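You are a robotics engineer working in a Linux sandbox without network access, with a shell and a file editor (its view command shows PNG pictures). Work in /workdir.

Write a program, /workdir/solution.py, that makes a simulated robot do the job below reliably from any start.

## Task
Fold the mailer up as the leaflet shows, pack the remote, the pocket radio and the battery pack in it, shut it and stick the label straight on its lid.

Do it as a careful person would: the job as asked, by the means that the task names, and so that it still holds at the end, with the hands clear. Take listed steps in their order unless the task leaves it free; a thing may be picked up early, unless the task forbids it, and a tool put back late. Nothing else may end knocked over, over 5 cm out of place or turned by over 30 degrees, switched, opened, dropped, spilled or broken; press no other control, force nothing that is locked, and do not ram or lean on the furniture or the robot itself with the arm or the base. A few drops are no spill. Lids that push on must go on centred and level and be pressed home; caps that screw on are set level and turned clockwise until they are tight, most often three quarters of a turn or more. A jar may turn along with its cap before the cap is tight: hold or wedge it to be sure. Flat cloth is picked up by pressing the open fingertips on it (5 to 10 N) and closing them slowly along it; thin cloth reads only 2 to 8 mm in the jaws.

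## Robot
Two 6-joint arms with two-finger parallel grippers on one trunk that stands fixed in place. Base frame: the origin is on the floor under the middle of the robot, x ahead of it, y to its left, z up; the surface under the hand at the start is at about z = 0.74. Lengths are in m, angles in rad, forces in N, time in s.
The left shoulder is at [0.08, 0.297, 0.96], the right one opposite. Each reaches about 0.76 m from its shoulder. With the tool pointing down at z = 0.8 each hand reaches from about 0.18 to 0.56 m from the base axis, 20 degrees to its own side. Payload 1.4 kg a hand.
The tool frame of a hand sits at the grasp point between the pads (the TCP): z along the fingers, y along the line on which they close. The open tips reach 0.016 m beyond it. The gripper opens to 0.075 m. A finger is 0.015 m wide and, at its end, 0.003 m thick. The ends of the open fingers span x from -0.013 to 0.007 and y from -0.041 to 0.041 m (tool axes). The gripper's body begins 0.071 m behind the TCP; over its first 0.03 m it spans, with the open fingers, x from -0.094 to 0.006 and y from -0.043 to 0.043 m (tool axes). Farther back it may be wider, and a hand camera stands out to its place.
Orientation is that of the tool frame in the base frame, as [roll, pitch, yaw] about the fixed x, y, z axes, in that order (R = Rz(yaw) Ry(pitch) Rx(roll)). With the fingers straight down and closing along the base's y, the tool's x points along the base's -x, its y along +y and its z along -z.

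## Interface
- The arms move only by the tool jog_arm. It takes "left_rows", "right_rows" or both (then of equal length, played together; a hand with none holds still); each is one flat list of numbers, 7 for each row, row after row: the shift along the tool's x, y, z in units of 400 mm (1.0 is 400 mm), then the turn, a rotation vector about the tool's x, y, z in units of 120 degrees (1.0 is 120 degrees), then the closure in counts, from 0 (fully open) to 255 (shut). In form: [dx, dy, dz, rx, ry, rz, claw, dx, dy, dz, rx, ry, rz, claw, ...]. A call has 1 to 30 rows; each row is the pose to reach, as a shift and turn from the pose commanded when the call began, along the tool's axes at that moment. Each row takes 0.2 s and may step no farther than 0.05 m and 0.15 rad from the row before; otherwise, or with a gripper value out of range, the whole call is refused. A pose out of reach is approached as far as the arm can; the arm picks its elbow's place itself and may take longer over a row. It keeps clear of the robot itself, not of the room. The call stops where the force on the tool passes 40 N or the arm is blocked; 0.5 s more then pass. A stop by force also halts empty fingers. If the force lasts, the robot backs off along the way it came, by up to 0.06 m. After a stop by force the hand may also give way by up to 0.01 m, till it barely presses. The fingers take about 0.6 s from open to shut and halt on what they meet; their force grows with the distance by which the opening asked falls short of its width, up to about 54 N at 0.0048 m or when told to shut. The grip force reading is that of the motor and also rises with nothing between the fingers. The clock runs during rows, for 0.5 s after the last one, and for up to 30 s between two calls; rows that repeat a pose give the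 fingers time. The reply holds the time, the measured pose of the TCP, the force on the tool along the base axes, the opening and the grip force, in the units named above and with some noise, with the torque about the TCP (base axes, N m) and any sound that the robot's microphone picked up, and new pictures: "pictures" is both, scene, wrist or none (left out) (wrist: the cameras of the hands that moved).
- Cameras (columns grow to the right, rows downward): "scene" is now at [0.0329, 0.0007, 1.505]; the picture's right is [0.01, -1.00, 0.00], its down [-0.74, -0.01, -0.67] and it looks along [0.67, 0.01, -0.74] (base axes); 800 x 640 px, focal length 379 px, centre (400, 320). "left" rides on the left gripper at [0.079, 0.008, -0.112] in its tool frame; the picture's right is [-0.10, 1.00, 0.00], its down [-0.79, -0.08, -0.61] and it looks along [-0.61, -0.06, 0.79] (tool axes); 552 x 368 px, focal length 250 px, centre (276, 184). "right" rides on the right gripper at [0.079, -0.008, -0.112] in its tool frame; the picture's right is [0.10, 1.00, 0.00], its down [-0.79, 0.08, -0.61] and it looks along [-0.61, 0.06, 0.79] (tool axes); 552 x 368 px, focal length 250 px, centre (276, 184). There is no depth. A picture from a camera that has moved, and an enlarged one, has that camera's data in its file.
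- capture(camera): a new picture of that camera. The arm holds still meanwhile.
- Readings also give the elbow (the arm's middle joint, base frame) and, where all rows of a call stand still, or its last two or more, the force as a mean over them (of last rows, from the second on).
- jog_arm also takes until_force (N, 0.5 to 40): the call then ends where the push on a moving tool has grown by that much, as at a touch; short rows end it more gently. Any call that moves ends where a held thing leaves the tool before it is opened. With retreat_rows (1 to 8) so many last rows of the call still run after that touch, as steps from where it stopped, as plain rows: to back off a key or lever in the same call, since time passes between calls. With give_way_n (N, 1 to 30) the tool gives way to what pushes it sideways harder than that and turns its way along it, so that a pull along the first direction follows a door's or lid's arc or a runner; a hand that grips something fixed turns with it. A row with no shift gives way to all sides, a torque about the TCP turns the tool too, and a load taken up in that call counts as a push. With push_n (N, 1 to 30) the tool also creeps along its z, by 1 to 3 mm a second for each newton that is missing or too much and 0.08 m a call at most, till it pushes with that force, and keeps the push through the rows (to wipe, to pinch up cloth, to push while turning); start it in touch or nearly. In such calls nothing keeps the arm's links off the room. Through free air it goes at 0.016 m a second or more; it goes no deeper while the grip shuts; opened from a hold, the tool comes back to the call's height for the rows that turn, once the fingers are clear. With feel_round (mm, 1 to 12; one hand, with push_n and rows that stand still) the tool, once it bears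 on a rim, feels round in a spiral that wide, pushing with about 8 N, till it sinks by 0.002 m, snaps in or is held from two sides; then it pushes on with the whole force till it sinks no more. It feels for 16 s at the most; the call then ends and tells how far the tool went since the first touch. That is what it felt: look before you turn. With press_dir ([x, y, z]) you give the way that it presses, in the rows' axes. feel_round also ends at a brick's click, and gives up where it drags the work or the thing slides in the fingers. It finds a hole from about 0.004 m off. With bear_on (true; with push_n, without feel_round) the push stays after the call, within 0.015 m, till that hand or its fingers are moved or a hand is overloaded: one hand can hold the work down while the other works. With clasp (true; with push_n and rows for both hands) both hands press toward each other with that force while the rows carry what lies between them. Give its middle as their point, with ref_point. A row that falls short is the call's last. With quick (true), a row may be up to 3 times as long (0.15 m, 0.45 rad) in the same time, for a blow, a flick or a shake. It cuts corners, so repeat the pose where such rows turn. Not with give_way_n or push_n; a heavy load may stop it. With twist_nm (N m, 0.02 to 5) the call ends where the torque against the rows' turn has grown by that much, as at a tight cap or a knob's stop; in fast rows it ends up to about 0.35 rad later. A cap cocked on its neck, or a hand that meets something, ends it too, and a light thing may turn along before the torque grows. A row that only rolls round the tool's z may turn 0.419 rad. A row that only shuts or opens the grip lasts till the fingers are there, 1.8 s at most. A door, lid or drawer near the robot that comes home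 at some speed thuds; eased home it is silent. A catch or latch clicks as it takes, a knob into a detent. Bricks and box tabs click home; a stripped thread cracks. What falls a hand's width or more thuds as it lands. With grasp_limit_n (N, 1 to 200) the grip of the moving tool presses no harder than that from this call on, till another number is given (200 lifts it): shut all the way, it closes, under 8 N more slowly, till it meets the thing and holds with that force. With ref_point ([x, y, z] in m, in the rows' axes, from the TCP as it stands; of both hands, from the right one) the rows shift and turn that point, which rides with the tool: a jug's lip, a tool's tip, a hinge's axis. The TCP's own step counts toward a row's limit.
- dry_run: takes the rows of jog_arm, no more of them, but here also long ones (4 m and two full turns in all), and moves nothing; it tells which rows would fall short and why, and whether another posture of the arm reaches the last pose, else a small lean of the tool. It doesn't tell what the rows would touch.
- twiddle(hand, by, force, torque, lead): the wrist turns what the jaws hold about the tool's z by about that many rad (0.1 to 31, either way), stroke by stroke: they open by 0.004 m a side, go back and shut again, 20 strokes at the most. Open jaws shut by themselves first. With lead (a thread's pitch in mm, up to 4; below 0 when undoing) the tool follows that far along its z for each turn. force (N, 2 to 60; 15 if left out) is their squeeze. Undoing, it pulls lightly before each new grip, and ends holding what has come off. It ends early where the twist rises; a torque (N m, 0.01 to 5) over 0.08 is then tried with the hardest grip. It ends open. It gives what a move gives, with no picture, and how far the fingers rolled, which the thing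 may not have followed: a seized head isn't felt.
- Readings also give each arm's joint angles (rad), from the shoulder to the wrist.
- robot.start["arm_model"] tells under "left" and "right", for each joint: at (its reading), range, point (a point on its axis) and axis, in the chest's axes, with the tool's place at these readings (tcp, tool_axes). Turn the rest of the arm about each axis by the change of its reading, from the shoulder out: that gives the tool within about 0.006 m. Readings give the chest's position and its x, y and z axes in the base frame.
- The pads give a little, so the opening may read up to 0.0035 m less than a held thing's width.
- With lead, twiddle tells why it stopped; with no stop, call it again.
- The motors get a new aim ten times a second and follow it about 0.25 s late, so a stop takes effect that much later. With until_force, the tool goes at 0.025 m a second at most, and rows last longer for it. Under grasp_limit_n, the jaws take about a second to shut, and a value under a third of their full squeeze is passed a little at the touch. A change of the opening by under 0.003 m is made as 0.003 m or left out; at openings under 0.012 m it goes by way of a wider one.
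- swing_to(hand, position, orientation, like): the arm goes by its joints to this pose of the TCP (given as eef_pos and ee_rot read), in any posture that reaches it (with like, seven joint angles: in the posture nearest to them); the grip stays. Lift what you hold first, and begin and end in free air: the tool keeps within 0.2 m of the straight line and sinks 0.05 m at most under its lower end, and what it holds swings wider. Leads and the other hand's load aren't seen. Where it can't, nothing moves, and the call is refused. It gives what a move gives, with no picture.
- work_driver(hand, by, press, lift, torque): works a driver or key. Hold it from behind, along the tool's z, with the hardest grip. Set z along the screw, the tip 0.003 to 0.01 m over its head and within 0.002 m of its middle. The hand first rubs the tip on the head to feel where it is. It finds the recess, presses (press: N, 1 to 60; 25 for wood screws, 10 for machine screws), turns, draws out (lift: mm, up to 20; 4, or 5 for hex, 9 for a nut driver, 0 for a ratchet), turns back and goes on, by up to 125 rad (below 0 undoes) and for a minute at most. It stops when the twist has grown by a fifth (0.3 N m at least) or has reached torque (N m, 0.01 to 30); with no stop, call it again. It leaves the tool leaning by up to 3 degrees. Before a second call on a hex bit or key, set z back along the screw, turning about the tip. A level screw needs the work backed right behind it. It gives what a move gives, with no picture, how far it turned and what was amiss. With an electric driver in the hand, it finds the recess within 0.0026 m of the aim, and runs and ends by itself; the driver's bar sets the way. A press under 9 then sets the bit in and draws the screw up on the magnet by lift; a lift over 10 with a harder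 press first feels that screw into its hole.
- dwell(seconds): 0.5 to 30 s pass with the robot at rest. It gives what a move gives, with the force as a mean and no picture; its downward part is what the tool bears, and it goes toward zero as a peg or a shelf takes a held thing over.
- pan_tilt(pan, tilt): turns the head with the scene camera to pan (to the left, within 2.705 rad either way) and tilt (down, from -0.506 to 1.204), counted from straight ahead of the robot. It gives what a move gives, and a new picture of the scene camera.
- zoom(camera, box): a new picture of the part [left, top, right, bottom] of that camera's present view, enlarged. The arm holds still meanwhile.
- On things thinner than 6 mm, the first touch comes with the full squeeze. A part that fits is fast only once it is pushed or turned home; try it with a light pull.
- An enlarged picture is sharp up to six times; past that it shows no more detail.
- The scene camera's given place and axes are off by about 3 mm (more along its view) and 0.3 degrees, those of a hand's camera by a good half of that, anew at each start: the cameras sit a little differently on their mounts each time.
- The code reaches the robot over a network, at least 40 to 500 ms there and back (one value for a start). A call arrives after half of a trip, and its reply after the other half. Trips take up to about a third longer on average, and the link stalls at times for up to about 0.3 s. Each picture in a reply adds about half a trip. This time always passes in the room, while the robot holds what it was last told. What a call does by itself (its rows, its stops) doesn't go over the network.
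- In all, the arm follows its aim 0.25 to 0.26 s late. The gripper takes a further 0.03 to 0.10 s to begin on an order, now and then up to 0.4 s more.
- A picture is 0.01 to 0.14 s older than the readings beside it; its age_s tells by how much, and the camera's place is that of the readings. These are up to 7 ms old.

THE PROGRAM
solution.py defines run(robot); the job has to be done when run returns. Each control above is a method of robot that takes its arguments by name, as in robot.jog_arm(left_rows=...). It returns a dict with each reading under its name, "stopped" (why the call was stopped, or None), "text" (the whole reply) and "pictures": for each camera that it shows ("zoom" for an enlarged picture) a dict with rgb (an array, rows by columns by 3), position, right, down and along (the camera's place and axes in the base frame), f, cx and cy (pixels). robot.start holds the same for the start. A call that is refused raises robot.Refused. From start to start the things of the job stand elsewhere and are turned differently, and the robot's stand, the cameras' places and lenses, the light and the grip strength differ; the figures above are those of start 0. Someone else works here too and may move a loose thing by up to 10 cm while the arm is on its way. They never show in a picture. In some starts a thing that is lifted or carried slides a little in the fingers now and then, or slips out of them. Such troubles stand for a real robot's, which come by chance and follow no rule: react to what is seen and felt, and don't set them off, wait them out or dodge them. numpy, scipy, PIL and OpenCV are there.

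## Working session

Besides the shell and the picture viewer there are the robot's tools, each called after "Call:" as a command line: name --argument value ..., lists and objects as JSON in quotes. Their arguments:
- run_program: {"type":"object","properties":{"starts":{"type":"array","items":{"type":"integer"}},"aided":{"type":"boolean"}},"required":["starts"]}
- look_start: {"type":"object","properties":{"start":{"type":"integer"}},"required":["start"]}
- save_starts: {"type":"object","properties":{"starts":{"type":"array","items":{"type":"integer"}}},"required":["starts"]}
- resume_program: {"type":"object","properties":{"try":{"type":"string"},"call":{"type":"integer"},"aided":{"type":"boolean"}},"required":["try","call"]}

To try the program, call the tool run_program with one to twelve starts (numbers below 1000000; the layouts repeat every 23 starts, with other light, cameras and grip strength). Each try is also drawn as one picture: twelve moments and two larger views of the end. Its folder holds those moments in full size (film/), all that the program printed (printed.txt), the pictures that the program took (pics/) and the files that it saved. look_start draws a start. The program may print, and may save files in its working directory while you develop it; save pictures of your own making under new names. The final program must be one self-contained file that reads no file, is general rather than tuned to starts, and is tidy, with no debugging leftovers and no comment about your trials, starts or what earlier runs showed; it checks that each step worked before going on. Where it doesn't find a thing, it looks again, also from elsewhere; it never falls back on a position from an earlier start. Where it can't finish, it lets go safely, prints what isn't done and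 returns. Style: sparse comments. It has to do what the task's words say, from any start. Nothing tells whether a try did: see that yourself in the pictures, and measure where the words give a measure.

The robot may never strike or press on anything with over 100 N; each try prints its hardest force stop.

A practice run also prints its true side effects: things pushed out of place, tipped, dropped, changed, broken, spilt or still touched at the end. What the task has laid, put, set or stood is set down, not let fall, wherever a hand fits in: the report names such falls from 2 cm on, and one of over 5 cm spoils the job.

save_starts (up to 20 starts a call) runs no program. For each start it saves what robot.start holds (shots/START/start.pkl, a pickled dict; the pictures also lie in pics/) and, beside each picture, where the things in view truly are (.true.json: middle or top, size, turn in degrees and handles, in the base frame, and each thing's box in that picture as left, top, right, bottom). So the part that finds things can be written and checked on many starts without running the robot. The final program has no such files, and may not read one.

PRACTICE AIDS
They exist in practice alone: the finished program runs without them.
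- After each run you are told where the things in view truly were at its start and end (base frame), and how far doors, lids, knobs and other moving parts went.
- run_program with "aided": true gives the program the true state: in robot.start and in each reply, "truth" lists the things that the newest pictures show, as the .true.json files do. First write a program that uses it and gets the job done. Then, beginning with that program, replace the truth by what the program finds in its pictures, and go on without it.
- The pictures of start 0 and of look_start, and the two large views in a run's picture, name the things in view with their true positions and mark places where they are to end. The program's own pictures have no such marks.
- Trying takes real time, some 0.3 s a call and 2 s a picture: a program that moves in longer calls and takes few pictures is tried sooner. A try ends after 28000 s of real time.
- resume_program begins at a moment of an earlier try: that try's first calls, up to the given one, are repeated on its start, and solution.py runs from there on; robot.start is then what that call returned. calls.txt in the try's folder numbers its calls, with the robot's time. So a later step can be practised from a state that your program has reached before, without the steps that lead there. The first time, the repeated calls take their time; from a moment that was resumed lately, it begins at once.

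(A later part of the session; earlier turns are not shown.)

```bash
cd /workdir && cat src/g_fold.py
```

```text
# ---------------------------------------------------------------- holding the mailer
def side_of(job, arm):
    """The sign of the mailer's x on this arm's side, and the letter of the panels there."""
    return (-1, 'L') if arm is job.left else (1, 'R')


def inward(job, arm, tip, azimuth, tilt, roll=0.0):
    """A pose written for the right hand; the left hand gets its mirror image."""
    if arm is job.left:
        return job.tool((-tip[0], tip[1], tip[2]), 180 - azimuth, tilt, -roll)
    return job.tool(tip, azimuth, tilt, roll)


def by_finger(job, T, gap, toward):
    """Shift a pose so that the open finger on the given side is where the shut tips were."""
    return shifted(T, -np.sign(T[:3, 1] @ job.way(*toward)) * gap / 2 * T[:3, 1])


def hold_down(job, arm, xs, ys, azimuths, avoid, states, claw=SHUT, tilts=(35, 20, 45, 10), rolls=(0, 180, -30, 30, -60, 60, -90, 90), first=None, z=CARD * 1000, force=17):
    """Press the card on the table, clear of the other hand's stroke; that hand goes to `first` meanwhile."""
    def stroke(x, y, *turn):
        return [inward(job, arm, (x, y, z + 2), *turn)] * len(states)
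    option, _ = choose(job, arm, stroke, (xs, ys, azimuths, tilts, rolls), states, gap_for(claw), avoid, 'a place to hold the mailer')
    arm.held = stroke(*option)[0]
    go_both(job, {arm: (shifted(arm.held, 0.025 * UP), claw), **({other(job, arm): first} if first else {})})
    job.bot.move({arm: [shifted(arm.held, h * UP) for h in (0.008, 0.003, -0.001)] + [arm.pressing(arm.held, -f * UP) for f in (2.5, 4, force)]}, speed=0.1)
    say(job, arm, 'hold')


def let_go(job, arm, lift=0.025):
    job.bot.move({arm: [arm.held, shifted(arm.held, lift * UP)]})


def clamp_pose(job, arm, out, z, stands):
    """Once the box stands, the hand stays above what lies in it and off the lid's folds."""
    return inward(job, arm, (52, -64 - out, max(z, 35 + z / 2)), 180, 42) if stands else inward(job, arm, (20, -64 - out, z), 180, 30)


def clamp(job, arm):
    """Take the front wall by its faces, stand it upright and press it on the table."""
    stands = 'front' in job.locked
    out, gap = (0, 0.026) if stands else (33 * cos(job.angles['front']), 0.075)
    go(job, arm, clamp_pose(job, arm, out, 85, stands), claw_for(gap))
    job.bot.move({arm: [clamp_pose(job, arm, out, 14, stands), (clamp_pose(job, arm, out, 11, stands), claw_for(min(gap, 0.045)))]})
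    job.bot.move({arm: (clamp_pose(job, arm, 0, 10, stands), SHUT)}, speed=0.02, rest=6, grasp_limit_n=35)
    say(job, arm, f'clamped {arm.gap}')
    if not 0.0005 < arm.gap < 0.007:
        raise Trouble('the front wall is not in the fingers')
    arm.held, job.holder = shifted(clamp_pose(job, arm, 0, 10, stands), -0.004 * UP), arm
    job.bot.move({arm: arm.pressing(arm.held, -15 * UP)}, speed=0.1)
    job.angles['front'] = 89


def unclamp(job, arm):
    out, gap = (0, 0.026) if 'front' in job.locked else (0.008, 0.075)
    job.bot.move({arm: shifted(arm.held, 0.005 * UP)})
    job.bot.grip({arm: claw_for(gap)}, grasp_limit_n=200)
    job.holder = None
    job.bot.move({arm: [shifted(arm.held, job.way(0, -out, z)) for z in (0.014, 0.088 - job.tip_of(arm)[2] / 1000)]})


def hold_with(job, arm):
    """Have this hand, or none, hold the mailer."""
    if job.holder is arm:
        return
    job.free_view()
    if job.holder:
        unclamp(job, job.holder)
        job.free_view()
        job.look()
    if arm:
        clamp(job, arm)
        job.look()


def carry(job, arm, goal):
    """A hand takes the box to a new place and presses it down there."""
    for _ in range(3):
        if near_to(job.B, goal, 0.015, 3.5):
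            return
        hold_with(job, arm)
        job.free_view()
        step = goal @ inv(job.B)
        way = [shifted(T, 0.008 * UP) for T in (arm.held, step @ arm.held)]
        arm.held, job.B = step @ arm.held, goal
        job.bot.move({arm: way + [arm.held]}, speed=0.1)
        if arm.gap < 0.0005:
            raise Trouble('the mailer slipped out of the fingers')
        job.bot.move({arm: arm.pressing(arm.held, -14 * UP)}, speed=0.1)
        say(job, arm, 'carried')
        job.look()


# ---------------------------------------------------------------- folding
def front_edge(angle):
    return vec(-64 - 65.3 * cos(angle), 65.3 * sin(angle))


def by_corner(job, T, gap, corner, lean):
    """Lean a pose sideways, and shift it so that the corner of its nearer finger is at the given place."""
    R = rot(job.way(0, rad(lean), 0)) @ T[:3, :3]
    return pose(R, job.at(*corner) - R @ vec(0.0065, -np.sign(R[:, 1] @ job.way(0, 1, 0)) * gap / 2, TIP))


def front_pad(job, arm, angle, tilt, x, lean):
    """One open finger lies against the front wall's edge, its tip reaching under the wall."""
    s, slope = side_of(job, arm)[0], min(tilt, 90 - angle)
    y, z = front_edge(angle) + 14 * vec(sin(slope), -cos(slope))
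    return by_corner(job, inward(job, arm, (0, 0, 0), 90, tilt, -90), 0.075, (s * x, y, max(z, 5)), s * lean)


def front_push(job, arm, angle, *option):
    """The aim that drives the wall on; while the edge rides on the pad it is also pushed toward its crease."""
    along, across = np.interp(angle, (10, 25, 60, 140), (1, 7, 7, 5)), np.interp(angle, (10, 18, 35, 55), (2, 5, 5, 0))
    force = job.way(0, along * sin(angle) + across * cos(angle), along * cos(angle) - across * sin(angle))
    return arm.pressing(front_pad(job, arm, angle, *option), force, job.at(side_of(job, arm)[0] * option[1], *front_edge(angle)))


def crease_front(job):
    """One finger presses the base while the other draws the front wall's edge up."""
    bot, arm = job.bot, job.right

    def pinch(x, y, z, tilt):
        return by_corner(job, job.tool((0, 0, 0), 90, tilt, -90), arm.gap, (x, y, z), 22)

    def near_pad():
        return apply(inv(job.B) @ arm.now, [0.0065, -np.sign(arm.now[:3, 1] @ job.way(0, 1, 0)) * arm.gap / 2, TIP]) * 1000

    def follow_pad():
        job.B = shifted(job.B, job.way(0, near_pad()[1] - edge, 0) / 1000)

    def turned(angle):
        return hinge(job.at(0, -64, 1.5), job.way(-1, 0, 0), rad(angle)) @ pinch(x, edge, 0, 3)

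    def lifted(angle):
        return arm.pressing(turned(angle), job.way(0, 1, -20), job.at(x, -60, 3))
    edge = front_edge(job.angles.get('front', 0))[0]
    go(job, job.left, rest_pose(job.left))
    go(job, arm, pinch(30, -137, 35, 8), OPEN)
    bot.move({arm: pinch(30, -137, 6, 8)})
    bot.settle({arm: pinch(30, -137, 6, 8)}, 0.002, 1)
    bot.move({arm: arm.pressing(pinch(30, -137, 0, 8), -1.5 * UP, job.at(30, -137, 0))}, speed=0.04, rest=1)
    say(job, arm, f'down {near_pad()}')
    for ahead in (3, 8, 13, 18):
        bot.move({arm: arm.pressing(pinch(38 + ahead, edge + ahead, 0, 8), job.way(1.5, 1.5, -1.5), job.at(41, edge, 0))}, speed=0.04)
        say(job, arm, f'touch {near_pad()}')
        if near_pad()[1] > edge + 1.5:
            break
    follow_pad()
    x = near_pad()[0]
    bot.move({arm: [arm.pressing(pinch(x, edge, 0, 3), job.way(0, 0.5, -4)), lifted(0)]}, speed=0.08)
    say(job, arm, f'pressed {near_pad()}')
    bot.move({arm: (lifted(0), claw_for(0.065))}, grasp_limit_n=28, rest=2)
    say(job, arm, f'squeezed {arm.gap} {near_pad()}')
    follow_pad()
    last = next(a for a in range(48, 0, -2) if arm.slack(arm.joints_for(turned(a), arm.q, -0.3)[0]) > 0.12)
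    for part in (((7, 0.062), (14, 0.059), (21, 0.057)), ((28, 0.057), (35, 0.057)), (((35 + last) / 2, 0.057), (last, 0.057))):
        bot.move({arm: [(lifted(a), claw_for(g)) for a, g in part]}, speed=0.07, heed_slips=True)
        say(job, arm, f'lifted {arm.gap} {bot.reply["right_gripper_force"]} {near_pad()}')
        if bot.reply['stopped'] or arm.gap < 0.058:
            break
    bot.wait(4)
    say(job, arm, f'waited {arm.gap}')
    bot.move({arm: (shifted(arm.now, 0.002 * UP), claw_for(0.057))})
    bot.grip({arm: OPEN}, grasp_limit_n=200)
    bot.move({arm: [shifted(arm.aim, job.way(0, -0.012, 0.015)), pinch(x, -150, 70, 0)]})
    job.look(front=26)


def behind_back(x, angle, r, out=0):
    """A point on the outer face of the back wall and lid, r from the crease."""
    return x, 64 + r * cos(angle) + out * sin(angle), r * sin(angle) - out * cos(angle)


def raise_back(job):
    """The right hand rocks the blank on its front crease; the left gets under the lid's wing and lifts."""
    bot, left, right = job.bot, job.left, job.right

    def pad(angle, azimuth, twist, x=-120):
        return by_finger(job, job.tool(behind_back(x, angle, 150), azimuth, 60 + min(angle, 30) / 4, twist * angle - 90), 0.075, (0, 0, -1))
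    low = np.clip(job.angles['front'] / 3, 5, 11)
    arc = (low, 20, 35, 60, 80, 95)
    option, swept = choose(job, left, lambda *o: [pad(a, *o) for a in arc] + [shifted(pad(low, *o, -175), 0.02 * UP), pad(32, *o, -185)],
                           ((25, 30, 20, 35, 42), (0.4, 0.3, 0.5, 0.2, 0)), [{'back': a + 9} for a in arc], 0.075, name='the lid')
    right.held = job.tool((30, -110, 5), 90, 0, -90)
    go_both(job, {left: (shifted(pad(low, *option, -175), 0.02 * UP), OPEN), right: (shifted(right.held, 0.05 * UP), SHUT)})
    bot.move({right: [shifted(right.held, 0.007 * UP), right.pressing(right.held, -6 * UP)]}, speed=0.1)
    say(job, right, 'seesaw')
    bot.move({left: [pad(low, *option, -175), pad(low, *option)]})
    let_go(job, right, 0.06)
    say(job, left, 'under')
    hold_down(job, right, (0, 20, 40), (25, 18), (160, 140, 180, 120), swept, [{'back': a + 5} for a in arc])
    bot.move({left: [left.pressing(pad(a, *option), job.way(1, 0, 0) + 3 * job.normal('back', back=a)) for a in (18, 30, 45, 60, 75, 85, 95)]}, speed=0.1)
    say(job, left, 'lifted')
    bot.wait(3)
    bot.move({left: [pad(a, *option) for a in (75, 60, 45, 35)] + [pad(32, *option, -185)]})
    let_go(job, right)
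    job.angles['wingL'] += 8
    job.look(back=48)


def overfold_back(job):
    """Draw the lid over by its far end, where that takes little force; then press the back wall down till its crease has set."""
    bot, left, right = job.bot, job.left, job.right
    start = job.angles['back'] - 12

    def tip(k, turn, tilt, roll, angle=None):
        def at(*values):
            return np.interp(k, range(7), values)
        angle = angle or at(*np.maximum((start, start + 22, 82, 105, 135, 143, 153), start + 12 * np.arange(7).clip(0, 3)))
        point = behind_back(at(-120, -112, -66, -62, -55, -35, -20), angle, at(140, 150, 205, 210, 200, 130, 58), 3)
        return job.tool(point, at(22, 15, 0, -8, -15, -20, -25) + turn, at(58, 58, tilt, tilt - 4, tilt - 12, 38, 30), at(-90, -90, roll, roll, roll, roll, roll))

    def press(k, force, angle=None):
        return left.pressing(tip(k, *option, angle), force * job.normal('back', back=angle or slope(k)))

    def slope(k):
        return np.interp(k, (0, 2, 3, 4, 6), (start + 12, max(82, start + 24), 105, 135, 153))

    def reached():
        _, y, z = job.tip_of(left) - vec(0, 64, 1.5)
        return 180 - np.degrees(np.arctan2(z, -y) - np.arcsin(4 / max(np.hypot(y, z), 20)))
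    ks, back = np.arange(0, 6.1, 0.5), ((6, 140), (5.5, 125), (4.8, 110), (3.6, 95), (2.6, 82))
    option, swept = choose(job, left, lambda *o: [tip(k, *o) for k in ks] + [tip(k, *o, angle) for k, angle in back],
                           ((0, 8, -8, 16, -16), (58, 50, 65), (-90, -60, -120, -30)),
                           [{'back': slope(k) + 3 * (k < 6)} for k in ks] + [{'back': angle + 6} for _, angle in back], name='the lid')
    hold_down(job, right, (205, 195), (10, -10), (180, 165, 195, 150), swept, [{'back': slope(k)} for k in ks], OPEN, (35, 20, 10, 42), (0, 180),
              first=(shifted(tip(0, *option), job.way(-0.05, 0, 0)), SHUT))
    bot.move({left: [press(k, min(k, 2)) for k in ks[:9]]}, speed=0.12)
    say(job, left, f'over {reached()}')
    bot.move({left: [press(k, force) for k, force in zip(ks[9:], (3, 4, 6, 9))]}, speed=0.1)
    say(job, left, f'down {reached()}')
    force = 11
    for _ in range(6):
        force = np.clip(force + np.clip(0.4 * (155 - reached()), -3, 3), 4, 17)
        bot.move({left: press(6, force, 156)}, speed=0.05, rest=6)
        say(job, left, f'pressed {force:.0f} {reached():.0f}')
    bot.move({left: [tip(k, *option, angle) for k, angle in back]})
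    let_go(job, right)
    job.look(back=92, bearL=-30, bearR=-30)


def raise_front(job, arm):
    """One open finger gets under the creased front wall and pushes it over."""
    bot, holder = job.bot, other(job, arm)
    for last, ys, gap in ((86, (-8, 0), 0.075), (140, (25, 32), 0.045)):
        arc = np.linspace(job.angles['front'] - 6, last, 6)
        states = [{'front': a + 3} for a in arc]
        option, swept = choose(job, arm, lambda *o: [front_pad(job, arm, a, *o) for a in arc], ((20, 15, 10, 25), (35, 20, 50), (20, 12)), states, 0.075, name='the front wall')
        hold_down(job, holder, (30, 50, 70), ys, (180,), swept, states, claw_for(gap), (35, 28, 42, 20), (0, 180),
                  first=(shifted(front_pad(job, arm, arc[0], *option), job.way(0, -0.015, 0.003)), OPEN))
        bot.move({arm: front_pad(job, arm, arc[0], *option), holder: holder.pressing(holder.held, job.way(0, -3, -17))})
        bot.move({arm: [front_push(job, arm, a, *option) for a in np.linspace(arc[0], last, 11)[1:]]}, speed=0.1)
        say(job, arm, f'front {last}')
        bot.wait(4)
        bot.move({arm: [front_pad(job, arm, a, *option) for a in np.linspace(last - 10, 0.55 * last - 18, 5)]})
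        let_go(job, holder)
        job.look(front=0.55 * last)


def fold_ear(job, arm, kind):
    s, letter = side_of(job, arm)
    ear, t = kind + letter, -1 if kind == 'fear' else 1

    def tip(angle, first, last, tilt, roll):
        point = job.on(ear, s * 145, t * 90, -4, **{ear: angle}) * [s, 1, 1]
        return inward(job, arm, point, 180 + t * np.interp(angle, (0, 150), (first, last)), tilt, roll)
    first = min(job.angles.get(ear, 0), 0) - 25
    arc, holder = np.linspace(first, 145, 15), other(job, arm)
    option, _ = choose(job, arm, lambda *o: [tip(a, *o) for a in arc], ((40, 25, 10, -5), (-20, -35, 0, -50), (45, 35, 55, 63), (90, 45, 0, 135, 180)),
                       [{ear: max(a, first + 25)} for a in arc], 0, holder.balls(holder.q, 0), 'an ear')
    go(job, arm, tip(first, *option), SHUT)
    job.bot.move({arm: [arm.pressing(tip(a, *option), (3.5 - a / 100) * job.normal(ear, **{ear: a})) for a in np.linspace(first + 30, 148 + 4 * t, 10)]}, speed=0.12)
    say(job, arm, ear)
    job.bot.wait(5)
    job.bot.move({arm: [tip(a, *option) for a in (135, 120, 100, 80, 60, 45)]})
    job.look(**{ear: 80})


def lean_back(job, arm, panel, angle, force):
    """Push the lid away from the robot, out of the hands' way; `panel` is the one whose crease gives."""
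    holder, first = other(job, arm), job.angles.get(panel, 0) + 7

    def tip(a, azimuth, tilt, roll):
        return inward(job, arm, job.on('lid', 70, 225, 6, **{panel: a}), azimuth, tilt, roll)
    arc = np.linspace(first, angle, 4)
    option, _ = choose(job, arm, lambda *o: [tip(a, *o) for a in arc], ((115, 100, 130), (55, 45, 65), (90, 0, -90, 45)),
                       [{panel: a - 3} for a in arc], 0, holder.balls(holder.q, 0), 'the lid')
    go(job, arm, tip(first, *option), SHUT)
    job.bot.move({arm: [arm.pressing(tip(a, *option), -force * job.normal('lid', **{panel: a})) for a in arc[1:]]}, speed=0.1, rest=int(3 * force))
    say(job, arm, 'leant')
    job.bot.move({arm: [tip(a, *option) for a in arc[-2::-1]]})
    job.look(**{panel: 0.45 * angle + 0.55 * (first - 7)})


def stand_up(job, arm, panel, angle, rests_at, seconds):
    """Push the lid forward from behind; `panel` is the one whose crease gives."""
    holder, first = other(job, arm), job.angles[panel] - 10

    def tip(a, azimuth, tilt, roll, x=75):
        return inward(job, arm, job.on('lid', x, 214, -3, **{panel: a}), azimuth, tilt, roll)
    option, _ = choose(job, arm, lambda *o: [tip(first, *o, 170), tip(first, *o), tip(angle, *o)], ((180, 195, 165), (50, 40, 60), (90, 45, 0)),
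                       [{}, {}, {panel: angle + 4}], 0, holder.balls(holder.q, 0), 'the lid')
    go(job, arm, tip(first, *option, 170), SHUT)
    job.bot.move({arm: [tip(a, *option) for a in np.linspace(first, angle, 4)]}, speed=0.1, rest=5 * seconds)
    say(job, arm, 'upright')
    job.bot.move({arm: [tip(first, *option), tip(first, *option, 170)]}, speed=0.1)
    job.look(**{panel: rests_at})


def side_pose(job, arm, tip, tilt, gap, y, lean):
    """The hand leans toward the robot, clear of the lid; `tip` is the inner fingertip."""
    T = inward(job, arm, (tip[0], y, tip[2]), 180, tilt, 90)
    T = hinge(apply(T, [0, 0, TIP]), job.way(1, 0, 0), rad(lean)) @ T
    return by_finger(job, T, gap, (-side_of(job, arm)[0], 0, 0))


def on_side(job, outer, rolled, r):
    """A point on the outer face of the side, r beyond the top of the outer wall."""
    return job.on('innerR' if r > 0 else 'outerR', 168 + r, 0, -3, outerR=outer, topR=min(rolled, 90), innerR=max(rolled - 90, 0))


def side_push(job, arm, outer, rolled, r, tilt, gap, force, place):
    """A row in which the inner fingertip pushes on the side; from the level position on it pushes straight down."""
    slope = outer + (min(rolled, 180 - outer) if r > 0 else 0)
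    push = force * job.way(-side_of(job, arm)[0] * sin(slope), 0, cos(slope))
    return arm.pressing(side_pose(job, arm, on_side(job, outer, rolled, r), tilt, gap, *place), push), claw_for(gap)


def side_place(job, arm, steps, state):
    letter, holder = side_of(job, arm)[1], other(job, arm)
    return choose(job, arm, lambda *place: [side_pose(job, arm, tip, tilt, gap, *place) for tip, tilt, gap in steps], ((-15, -25, -35), (12, 20, 28)),
                  [state] * len(steps), max(s[2] for s in steps), holder.balls(holder.q, 0), 'the side', [n + letter for n in ('outer', 'top', 'inner', 'fear', 'bear')])[0]


def crease_side(job, arm):
    """The clamp tips the box so that a finger gets under the side; the finger lifts the outer wall and folds its top over."""
    bot, holder = job.bot, other(job, arm)
    s, letter = side_of(job, arm)
    lift = [(a, 0, -18, 58 - a / 4, 0, 6) for a in (17, 25, 37, 45, 62, 70, 82, 90)]
    fold = [(90, 5, 15, 35, 0, 5), (90, 10, 38, 32, 0, 5), (90, 35, 38, 25, 0, 5), (90, 60, 38, 20, 0, 5), (80, 85, 38, 20, 0, 5), (74, 98, 38, 20, 0, 5)]
    place = side_place(job, arm, [((245, 0, 10), 58, 0)] + [(on_side(job, *p[:3]), *p[3:5]) for p in lift[::7] + fold[1::2]], {})

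    def under(x, z):
        return side_pose(job, arm, (x, 0, z), 58, 0, *place)
    go(job, arm, under(260, 16), SHUT)
    bot.move({holder: [holder.held, hinge(job.at(-s * job.half_width(-s), 0, 0), job.way(0, -s, 0), np.arctan(58 / (238 + job.half_width(-s)))) @ holder.held]})
    say(job, holder, 'tilted')
    bot.move({arm: [under(245, 10), under(210, 10)]}, speed=0.08)
    bot.move({holder: [holder.held, holder.pressing(holder.held, -15 * UP)]}, speed=0.1)
    bot.move({arm: [arm.pressing(under(x, 10), job.way(-3 * s, 0, 3)) for x in (185, 165, 148)] + [side_push(job, arm, *p, place) for p in lift]}, speed=0.09)
    say(job, arm, 'outer up')
    for p in fold:
        bot.move({arm: side_push(job, arm, *p, place)}, speed=0.06)
        say(job, arm, f'fold {p}')
    bot.wait(4)
    say(job, arm, 'held')
    bot.move({arm: [side_pose(job, arm, on_side(job, outer, rolled, 42), 35, 0, *place) for outer, rolled in ((60, 100), (54, 80), (48, 60), (42, 50))]})
    job.look(**{'outer' + letter: 50, 'top' + letter: 60, 'inner' + letter: 10})


def latch_side(job, arm):
    """The open fingers straddle the side, roll the inner wall down and squeeze its tabs into the slots."""
    bot = job.bot
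    s, letter = side_of(job, arm)
    outer, rolled = job.angles['outer' + letter], job.angles['top' + letter] + job.angles['inner' + letter]
    level = max(rolled, 90)
    steps = [(outer - 8, rolled - 12, 42, 45, 0.06, 0), (outer + 5, rolled, 42, 42, 0.06, 2), (72, (rolled + level) / 2, 42, 30, 0.06, 3), (88, level, 42, 12, 0.056, 4),
             (90, level + 8, 40, 0, 0.054, 6), (90, 118, 42, 0, 0.052, 8), (90, 135, 42, 0, 0.042, 10)]
    place = side_place(job, arm, [(on_side(job, *p[:3]), *p[3:5]) for p in steps[::2]], {'back': 90})
    go(job, arm, *side_push(job, arm, *steps[0], place))
    for p in steps[1:]:
        bot.move({arm: side_push(job, arm, *p, place)}, speed=0.06)
        say(job, arm, f'roll {p}')
    holder = other(job, arm)

    def squeeze(gap, z, force):
        T = side_pose(job, arm, (104.7 - 1000 * gap, 0, z), 0, gap, *place)
        bot.move({arm: (arm.pressing(T, -force * UP), claw_for(gap)), holder: holder.pressing(holder.held, -8 * UP)}, speed=0.04, rest=2)
        say(job, arm, f'gap {gap} {arm.gap} {bot.reply[arm.hand + "_gripper_force"]}')
    bot.heard = []
    for gap in (0.033, 0.026, 0.019):
        squeeze(gap, 20, 4)
    for last in (0.0105, 0.01, 0.0095, 0.009):
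        for gap, z, force in ((0.014, 20, 2), (last, 16, 5), (last, 5, 8)):
            squeeze(gap, z, force)
        bot.wait(1)
        if bot.heard:
            break
    bot.move({arm: (side_pose(job, arm, (87, 0, 12), 0, 0.026, *place), claw_for(0.026))}, speed=0.05)
    bot.move({arm: side_pose(job, arm, (87, 0, 95), 0, 0.026, *place)})
    job.look(**{'outer' + letter: 90, 'top' + letter: 85, 'inner' + letter: 95, 'back': 90})
    if job.angles['outer' + letter] > 84:
        latched = {n + letter: a for n, a in (('outer', 90), ('top', 85), ('inner', 95), ('fear', 90), ('bear', 90))}
        job.angles.update(latched, front=90, back=90)
        job.locked.update(latched, ['front', 'back'] * bool(job.locked))


def by_faces(job, panel, state, point, direction, flip, back=0):
    """The pose that holds a panel at `point`, the fingers lying in its plane along `direction` (degrees, flat blank)."""
    along = vec(cos(direction), sin(direction), 0)
    T = tool_at(vec(*point, 1.5) / 1000 - back * along, along, flip * np.cross(UP, along))
    return panel_frames(job.B, {**job.angles, **state})[panel] @ T
```

```bash
cd /workdir && cat src/h_shut.py src/i_pack.py src/j_label.py
```

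```text
# ---------------------------------------------------------------- the lid
def twist(job, arm, panel, point, directions, most):
    """Take a panel by its faces and turn it about its crease, as far as the wrist allows."""
    bot, holder = job.bot, other(job, arm)
    first, lid = job.angles.get(panel, 0), job.angles.get('lid', 0)

    def held(angle, direction, flip, back=0):
        return by_faces(job, panel, {panel: angle, 'lid': np.interp(angle, (first, first + 40), (lid, 0))}, point, direction, flip, back)
    arc, beside = np.linspace(first, 0.88 * most - 10, 7), holder.balls(holder.q, holder.gap)
    option, _ = choose(job, arm, lambda *o: [held(first, *o, 0.045)] + [held(a, *o) for a in arc], (directions, (1, -1)),
                       [{panel: a} for a in (first, *arc)], 0.003, beside, 'a fold of the lid', [panel])
    last = arc[-1]
    while last < most:
        q = arm.joints_for(held(last + 2, *option), arm.chain.at, -0.3)[0]
        balls = arm.balls(q, 0)
        if arm.slack(q) < 0.06 or min(gap_to_balls(balls, beside).min(), gap_to_blocks(balls, blocks(job, skip=[panel])).min()) < 0.002:
            break
        last += 2
    go(job, arm, held(first, *option, 0.045), claw_for(0.05))
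    bot.move({arm: held(first, *option)})
    bot.grip({arm: SHUT}, grasp_limit_n=200)
    say(job, arm, f'{panel} held {arm.gap}')
    bot.move({arm: [held(a, *option) for a in np.linspace(first, last, 10)[1:]]}, speed=0.12)
    say(job, arm, f'{panel} {last}')
    bot.wait(4)
    job.angles.update({panel: 0.57 * last, 'lid': 0})
    bot.move({arm: [held(a, *option) for a in np.linspace(last, 0.58 * last, 5)[1:]]})
    bot.grip({arm: claw_for(0.025)})
    bot.move({arm: held(0.58 * last, *option, 0.05)})


def pinch_wing(job, arm):
    """With one finger behind the lid, the hand pushes its wing over and squeezes it, so that it stays turned in."""
    bot, holder = job.bot, other(job, arm)
    wing = 'wing' + side_of(job, arm)[1]

    def pinch(angle, tilt, roll, out=0, gap=None):
        gap = gap or (40 * sin(angle) + 8) / 1000
        return inward(job, arm, (92 + 40 * cos(angle) + out, 70 - 500 * gap, 140), 180, tilt, roll), claw_for(gap)
    first = job.angles[wing] - 8
    option, _ = choose(job, arm, lambda *o: [pinch(first, *o, 22)[0], pinch(160, *o)[0]], ((55, 62, 48, 40), (0, 180)), [{}, {}], 0.03, holder.balls(holder.q, 0),
                       'a wing', [wing])
    go(job, arm, *pinch(first, *option, 22))
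    for part in ((first, 75, 90), (110, 130), (145, 160)):
        bot.move({arm: [pinch(a, *option) for a in part]}, speed=0.08, rest=2)
        say(job, arm, f'pinch {part[-1]} {arm.gap}')
    bot.wait(5)
    bot.move({arm: [pinch(145, *option, 0, 0.04), pinch(125, *option, 0, 0.075)]}, speed=0.05, rest=2)
    bot.move({arm: pinch(65, *option, 22, 0.075)}, speed=0.12)
    job.look(**{wing: 90})


def fold_wing(job, arm):
    s, letter = side_of(job, arm)
    if job.angles['wing' + letter] < 50:
        twist(job, arm, 'wing' + letter, (s * 120, 203), [-90 - s * tilt for tilt in (70, 62, 55)], 130)
    pinch_wing(job, arm)


def fold_flap(job, arm):
    twist(job, arm, 'flap', (30, 282), (-135, -120, -150), 100)


def astride(job, arm, lid, flap, lean, side, roll, gap=None, r=38):
    """One fingertip on the tuck flap and the other on the lid; with a gap given, only the one on the lid touches."""
    y, z = job.on('flap', 0, 253.3 + r, -1, lid=lid, flap=flap)[1:]
    across, normal = vec(cos(lean), sin(lean)), vec(cos(lid), sin(lid))
    if gap is None:
        gap = min(75, (vec(64 - y, 66.7 - z) @ normal + 2) / (across @ normal))
        y, z = vec(y, z) + gap / 2 * across
    else:
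        y, z = job.on('lid', 0, 222, -1, lid=lid)[1:] - gap / 2 * across
    T = inward(job, arm, (0, y, z), 180, side, roll)
    return hinge(apply(T, [0, 0, TIP]), job.way(1, 0, 0), rad(lean)) @ T, claw_for(gap / 1000)


def shut_lid(job, arm):
    """The fingers straddle lid and flap, fold the flap under, lead it in behind the front wall and press the lid home."""
    bot = job.bot
    steps = [(0, job.angles['flap'] - 14, 0), (0, 60, 0), (0, 78, 0), (2, 96, 0), (6, 112, 0), (14, 122, 3), (26, 122, 8), (38, 122, 14),
             (48, 122, 20), (56, 122, 26), (62, 122, 31), (68, 120, 36)]
    option, _ = choose(job, arm, lambda *o: [astride(job, arm, *p, *o)[0] for p in steps[::2]], ((30, 38, 20, 46, 54), (0, 180)),
                       [{'lid': p[0], 'flap': p[1]} for p in steps[::2]], 0.045, None, 'the lid', ['lid', 'flap'])
    go(job, arm, *astride(job, arm, *steps[0], *option))
    trim = np.zeros(3)
    for lid, flap, lean in steps[1:]:
        T, claw = astride(job, arm, lid, flap, lean, *option)
        along, across = np.interp(flap, (50, 85), (2, 4)), 5 * min(1, lid / 20)
        force = job.way(0, along * sin(lid) - across * cos(lid), -along * cos(lid) - across * sin(lid))
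        bot.move({arm: (shifted(arm.pressing(T, force), trim), claw)}, speed=0.08)
        trim = np.clip(trim + 0.6 * (apply(T, [0, 0, TIP]) - arm.tip), -0.015, 0.015)
        say(job, arm, f'tuck {lid} {flap} {arm.gap} want {(apply(inv(job.B) @ T, [0, 0, TIP]) * 1e3).round(0)}')
    peek(job, 'in', (0, -20, 60), 0.13)
    for lid, lean, gap, force in ((72, 30, 60, 4), (80, 25, 72, 5), (88, 20, 72, 6), (91, 20, 72, 10)):
        T, claw = astride(job, arm, lid, 90, lean, *option, gap)
        bot.move({arm: (arm.pressing(T, -force * UP), claw)}, speed=0.05)
        say(job, arm, f'shut {lid} {arm.gap}')
    bot.wait(5)
    say(job, arm, 'waited')
    bot.move({arm: [T, shifted(T, 0.06 * UP)]}, speed=0.08)
    job.look(lid=90, flap=90)


# ---------------------------------------------------------------- the things to pack
# Where each thing goes in the box (mm), and how far the hand leans toward the front to keep off the walls.
PACKING = {'remote': (0, 37, 17), 'radio': (28, -19, -9), 'battery pack': (-52, -21, -6)}


def thing_grip(F, pitch, flip, at, above=0.0):
    """The pose that holds a thing lying at F by its long sides."""
    along = vec(sin(pitch), 0, -cos(pitch))
    T = tool_at(vec(at, 0, 0.003 + 0.0065 * abs(sin(pitch))), along, flip * np.cross(along, vec(0, 1, 0)))
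    return shifted(F @ T, above * UP)


def plan_shift(job, name, goal):
    """How to take a thing so that it can be set down at the goal: the turn of its frame in the grasp, and the grip."""
    size, F = SIZES[name], job.places[name]

    def turn(quarters, lean, skew):
        return pose(p=size[1] / 2 * abs(sin(lean)) * UP / 2) @ pose(rot([0, 0, rad(90 * quarters + skew)]) @ rot([rad(lean), 0, 0]))

    def stroke(quarters, lean, skew, *grip):
        return [thing_grip(G, *grip, h) for G, h in ((F @ turn(quarters, lean, skew), 0.06), (F @ turn(quarters, lean, skew), 0), (goal, 0.1), (goal, 0))]
    quarters = (0, 1, 2, 3) if size[0] < 0.06 else (0, 2)
    for leans, skews, ats, least in (((0,), (0,), (0,), -0.012), ((0, 10, -10), (0, 14, -14), (0, -0.2 * size[0], 0.2 * size[0]), -0.018)):
        try:
            option, _ = choose(job, job.left, stroke, (quarters, leans, skews, (0, 12, -12, 24, -24, 34, -34, 43, -43), (1, -1), ats),
                               gap=size[1] + 0.008, name='the ' + name, skip=[name], least=least)
            return turn(*option[:3]), option[3:]
        except Trouble:
            pass
    return None, None


def draw_near(job, name):
    """A fingertip behind one end of a thing draws that end toward the shoulder."""
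    arm, size, F = job.left, SIZES[name], job.places[name]
    away = np.sign(F[:3, 1] @ (F[:3, 3] - arm.chain.point[0]))

    def stroke(end, tilt, roll):
        tip = apply(F, [end * (size[0] / 2 - 0.016), away * (size[1] / 2 + 0.008 + size[2] * sin(tilt) / cos(tilt)), 0.006])
        azimuth = azimuth_from(arm, tip)
        T = tool_at(tip, heading(azimuth, tilt), heading(azimuth, tilt - 90)) @ pose(rot([0, 0, rad(roll)]))
        return [shifted(T, up * UP - back * heading(azimuth, 90)) for back, up in ((0, 0.035), (0, 0), (0.075, 0), (0.065, 0.04))]
    option, _ = choose(job, arm, stroke, ((1, -1, 0), (30, 15, 38, 46, 54), (0, 90, -90)), name='the ' + name, skip=[name])
    way = stroke(*option)
    go(job, arm, way[0], SHUT)
    job.bot.move({arm: way[1:]}, speed=0.08)


def holds(arm, name):
    return abs(arm.gap + 0.001 - SIZES[name][1]) < 0.007


def take(job, name, goal):
    """Pick a thing up; gives its grip, or None if it has to be looked for again."""
    bot, arm, size = job.bot, job.left, SIZES[name]
    turn, grip = plan_shift(job, name, goal)
    if grip is None:
        draw_near(job, name)
        return None
    F = job.places[name]
    view = bot.hand_view(arm, go(job, arm, thing_grip(F @ turn, *grip, 0.06), claw_for(min(0.075, size[1] + 0.026)), pictures='wrist'))
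    seen = job.spot(view, name, F[:3, 3])
    audit_thing(job, view, name, seen)
    if seen is not None:
        spin = wrap(yaw_of(seen) - yaw_of(F), np.pi / 2 if size[0] < 0.06 else np.pi)
        if np.linalg.norm(seen[:3, 3] - F[:3, 3]) > 0.015 or abs(spin) > rad(12):
            return None
        F = flat_pose(*seen[:2, 3], yaw_of(F) + spin / 2)
    bot.move({arm: [thing_grip(F @ turn, *grip, h) for h in (0.025, 0.001)]}, speed=0.1)
    bot.settle({arm: thing_grip(F @ turn, *grip)}, 0.002, 1)
    bot.grip({arm: SHUT}, grasp_limit_n=35)
    say(job, arm, f'gripped {name} {arm.gap}')
    if not holds(arm, name):
        bot.grip({arm: OPEN})
    bot.move({arm: thing_grip(F @ turn, *grip, 0.035)}, speed=0.1)
    return grip if holds(arm, name) else None


def set_down(job, name, goal, grip, height):
    """Carry the held thing over the goal, see how it sits in the fingers, and set it down."""
    bot, arm, size = job.bot, job.left, SIZES[name]
    in_hand, radius = inv(thing_grip(np.eye(4), *grip)), size[2] / 2 + 0.002
    load = balls_at(in_hand, [(x * (size[0] / 2 - radius), y * (size[1] / 2 - radius), size[2] / 2) for x in (-1, -0.5, 0, 0.5, 1) for y in (-1, 1)], radius)
    del job.things[name]
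    view = bot.hand_view(arm, go_laden(job, arm, thing_grip(goal, *grip, height), load, pictures='wrist'))
    if holds(arm, name):
        mask = robot_mask(view, [arm], 3)
        view.T = flat_pose(0.4, 0, 0) @ inv(arm.now @ in_hand) @ view.T
        seen = find_thing(view, mask, name, (0.28, -0.1), (0.52, 0.1))
        slid = 0 if seen is None else np.clip(seen[0, 3] - 0.4, -0.04, 0.04)
        audit_thing(job, view, name, seen, slid)
        grip = (*grip[:2], grip[2] - slid)
        bot.move({arm: [thing_grip(goal, *grip, h) for h in (height - 0.01, 0.02)]}, speed=0.1)
        bot.settle({arm: thing_grip(goal, *grip, 0.018)}, 0.002, 1)
        bot.move({arm: shifted(arm.aim, -0.02 * UP)}, speed=0.04, rest=1)
        say(job, arm, f'set {name} {arm.gap}')
    bot.move({arm: (shifted(arm.now, 0.001 * UP), claw_for(size[1] + 0.008))}, rest=3)
    bot.move({arm: [shifted(arm.aim, h * UP) for h in (0.025, height)]}, speed=0.1)


def parking_places(job, name, busy):
    """Free places on the table, the handiest first."""
    size, F, shoulder = SIZES[name], job.places[name], job.left.chain.point[0]
    outline = np.array([(x, y, 0) for x in np.linspace(-0.5, 0.5, 5) for y in (-0.5, 0.5)]) * size
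    others, found = [block for n, block in job.things.items() if n != name], []
    for x in np.arange(0.3, 0.58, 0.02):
        for y in np.arange(0.1, job.high[1], 0.02):
            for yaw in rad([0, 45, 90, 135]):
                P = apply(flat_pose(x, y, yaw), outline)
                balls = np.c_[P + 0.005 * UP, np.zeros(len(P))]
                room = min((P[:, :2] - job.low).min() - 0.025, (job.high - P[:, :2]).min() - 0.025, gap_to_blocks(balls, others).min() - 0.035, gap_to_balls(balls, busy).min() - 0.008)
                reach = np.hypot(x - shoulder[0], y - shoulder[1])
                found.append((-300 * min(room, 0) + 4 * max(reach - 0.42, 0) + np.hypot(x - F[0, 3], y - F[1, 3]) + 0.03 * abs(wrap(yaw - yaw_of(F), np.pi)), x, y, yaw))
    return [flat_pose(*f[1:]) for f in sorted(found)[:12]]


def in_the_way(job, name, busy):
    return gap_to_blocks(busy, [job.things[name]]).min() < 0


def clear_away(job, busy):
    """Move the things out of the space that `busy` fills with balls."""
    for name in sorted(PACKING, key=lambda n: -job.places[n][1, 3]):
        for attempt in range(7):
            if not in_the_way(job, name, busy):
                break
            goal = parking_places(job, name, busy)[attempt // 2]
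            grip = take(job, name, goal)
            if grip:
                set_down(job, name, goal, grip, 0.045)
                job.note(name, goal)
            job.free_view()
            job.search(name)
        else:
            raise Trouble(f'the {name} could not be moved out of the way')


def packed(job, name):
    return (abs(apply(inv(job.B), job.places[name][:3, 3])[:2]) < (0.09, 0.06)).all()


def seek_in_box(job, name):
    view = job.bot.overview(corners(job.B, job.angles))
    mask = robot_mask(view, job.bot.arms)
    fill_hull(mask, view, apply(panel_frames(job.B, job.angles)['front'], PLATES[1]), 1)
    F = find_thing(view, mask, name, job.B[:2, 3] - 0.12, job.B[:2, 3] + 0.12, z=TABLE + CARD)
    audit_thing(job, view, name, F)
    return F is not None and job.note(name, F) is not None


def pack(job, name):
    x, y, lean = PACKING[name]
    for _ in range(6):
        job.search(name)
        if packed(job, name):
            return
        goal = job.B @ pose(rot([rad(lean), 0, 0]), (x / 1000, y / 1000, CARD + SIZES[name][1] / 2 * abs(sin(lean))))
        grip = take(job, name, goal)
        if grip:
            set_down(job, name, goal, grip, 0.095)
        job.free_view()
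        job.look()
        if grip and seek_in_box(job, name) and packed(job, name):
            return
    raise Trouble(f'the {name} is not in the mailer')


# ---------------------------------------------------------------- the label
LABEL = vec(0.076, 0.114)
NIP = 0.012
LID_TOP = 0.0675


def tab_pose(F, turn, flip, pitch, back=0):
    """The pose that holds the free end of a label lying at F, bent up by `pitch`; the fingers lie at `turn` to its length."""
    along = vec(-sin(turn), cos(turn), 0)
    tip = pose(rot([-rad(pitch), 0, 0]), (0.024 * np.clip(turn / 60, -1, 1), NIP - LABEL[1] / 2, 0))
    return F @ tip @ tool_at(-back * along, along, flip * np.cross(UP, along))


def scoop(job, F, grip, pitch):
    """Rows that bring the lower finger under the label's free end, lift that end and shut on it."""
    below = NIP * sin(pitch) / cos(pitch) + 0.005
    gap = (below + 0.008) / cos(pitch)
    return [(shifted(by_finger(job, tab_pose(F, *grip, pitch, back), g, (0, 0, -1)), z * UP), claw_for(g))
            for back, z, g in ((0.045, -below, gap), (0, -below, gap), (0, 0.002, gap), (0, 0.002, 0))]


def label_goal(job):
    return job.B @ pose(p=(0.02, 0.003, LID_TOP))


def lowered(job, grip, pitch, slope, above=0):
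    """The held label's far end is over its place while the label slopes down to it."""
    free = LABEL[1] - NIP
    return tab_pose(label_goal(job) @ pose(p=(0, free * (1 - cos(slope)), free * sin(slope) + above)), *grip, pitch)


def label_grip(job, F):
    def stroke(turn, flip, taking, laying):
        return ([T for T, _ in scoop(job, F, (turn, flip), taking)[:2]] + [lowered(job, (turn, flip), laying, s, 0.01) for s in (laying + 12, 2)]
                + [shifted(lowered(job, (turn, flip), laying, 2, 0.01), job.way(0, -0.038, 0))])
    (turn, flip, taking, laying), _ = choose(job, job.right, stroke, ((0, 15, -15, 30, -30, 45), (-1, 1), (40, 30, 50, 58), (25, 32, 40, 48, 56)),
                                             [{'lid': 90, 'flap': 90}] * 5, 0.02, name='the label', skip=['lid', 'flap'], least=-0.008)
    return (turn, flip), taking, laying


def take_label(job, F, grip, pitch):
    bot, arm = job.bot, job.right
    rows = scoop(job, F, grip, pitch)
    view = bot.hand_view(arm, go(job, arm, *rows[0], pictures='wrist'))
    seen = job.spot(view, 'label', F[:3, 3])
    audit_thing(job, view, 'label', seen)
    if seen is not None and np.linalg.norm(seen[:3, 3] - F[:3, 3]) > 0.02:
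        raise Trouble('the label has moved')
    bot.move({arm: rows[1]}, speed=0.06)
    bot.settle({arm: rows[1][0]})
    bot.move({arm: rows[2]}, speed=0.03)
    bot.move({arm: rows[3]}, speed=0.015, rest=3, grasp_limit_n=200)
    lab(job, 'shut', F)
    free = LABEL[1] - NIP
    bot.move({arm: [tab_pose(F @ pose(p=(0, free * (1 - cos(a)), free * sin(a) + h)), *grip, pitch) for a, h in ((15, 0), (30, 0), (pitch + 10, 0), (pitch + 10, 0.03))]}, speed=0.06)
    lab(job, 'peeled', F)


def lay_label(job, grip, pitch):
    bot, left, right = job.bot, job.left, job.right
    hanging = pitch + 14
    label = balls_at(inv(tab_pose(np.eye(4), *grip, 0)), [(x, y, 0) for x in (-0.025, 0.025) for y in (-0.015, 0.015, 0.045)], 0.016)
    go_laden(job, right, lowered(job, grip, pitch, hanging, 0.04), label)
    bot.move({right: lowered(job, grip, pitch, hanging, 0.012)}, speed=0.1)
    lab(job, 'hover')
    bot.move({right: [lowered(job, grip, pitch, slope) for slope in (hanging, 0.6 * hanging, 10, 2)]}, speed=0.04)
    hold_down(job, left, (-20,), (25, 35), (180, 165, 195), right.balls(right.q, 0.02), [{}], z=LID_TOP * 1000, force=10)
    bot.move({right: (by_finger(job, lowered(job, grip, pitch, 3), 0.014, (0, 0, -1)), claw_for(0.014))}, speed=0.03, rest=3)
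    bot.move({right: [shifted(right.aim, job.way(0, -out, 0.1 * out)) for out in (0.008, 0.038)]}, speed=0.04)
    lab(job, 'out')
    let_go(job, left)


def press_label(job):
    """Dab the label down, along its middle and then along its edges."""
    arm = job.right

    def tip(y, z, force=0):
        return arm.pressing(inward(job, arm, (20, y, LID_TOP * 1000 + z), 90, 12, 0), -force * UP)
    job.free_view()
    for gap, ys in ((0, range(13, -53, -13)), (0, (26, 39, 52)), (0.052, range(52, -53, -26))):
        go(job, arm, tip(ys[0], 15), claw_for(gap))
        job.bot.move({arm: [row for y in ys for row in (tip(y, 8), tip(y, 0), tip(y, 0, 7), tip(y, 0, 7.1), tip(y, 0), tip(y, 10))]}, speed=0.1)
        lab(job, 'dabbed')
    job.free_view()


def stick_label(job):
    job.free_view()
    F = job.search('label')
    grip, taking, laying = label_grip(job, F)
    take_label(job, F, grip, taking)
    lay_label(job, grip, laying)
    press_label(job)
    job.look()
    view = job.bot.overview(corners(job.B, job.angles), 0.3)
    seen = job.spot(view, 'label', job.B[:3, 3], TABLE + LID_TOP)
    audit_thing(job, view, 'label', seen)
    if seen is None or apart(seen, label_goal(job))[0] > 0.04:
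        raise Trouble('the label is not on the lid')
```

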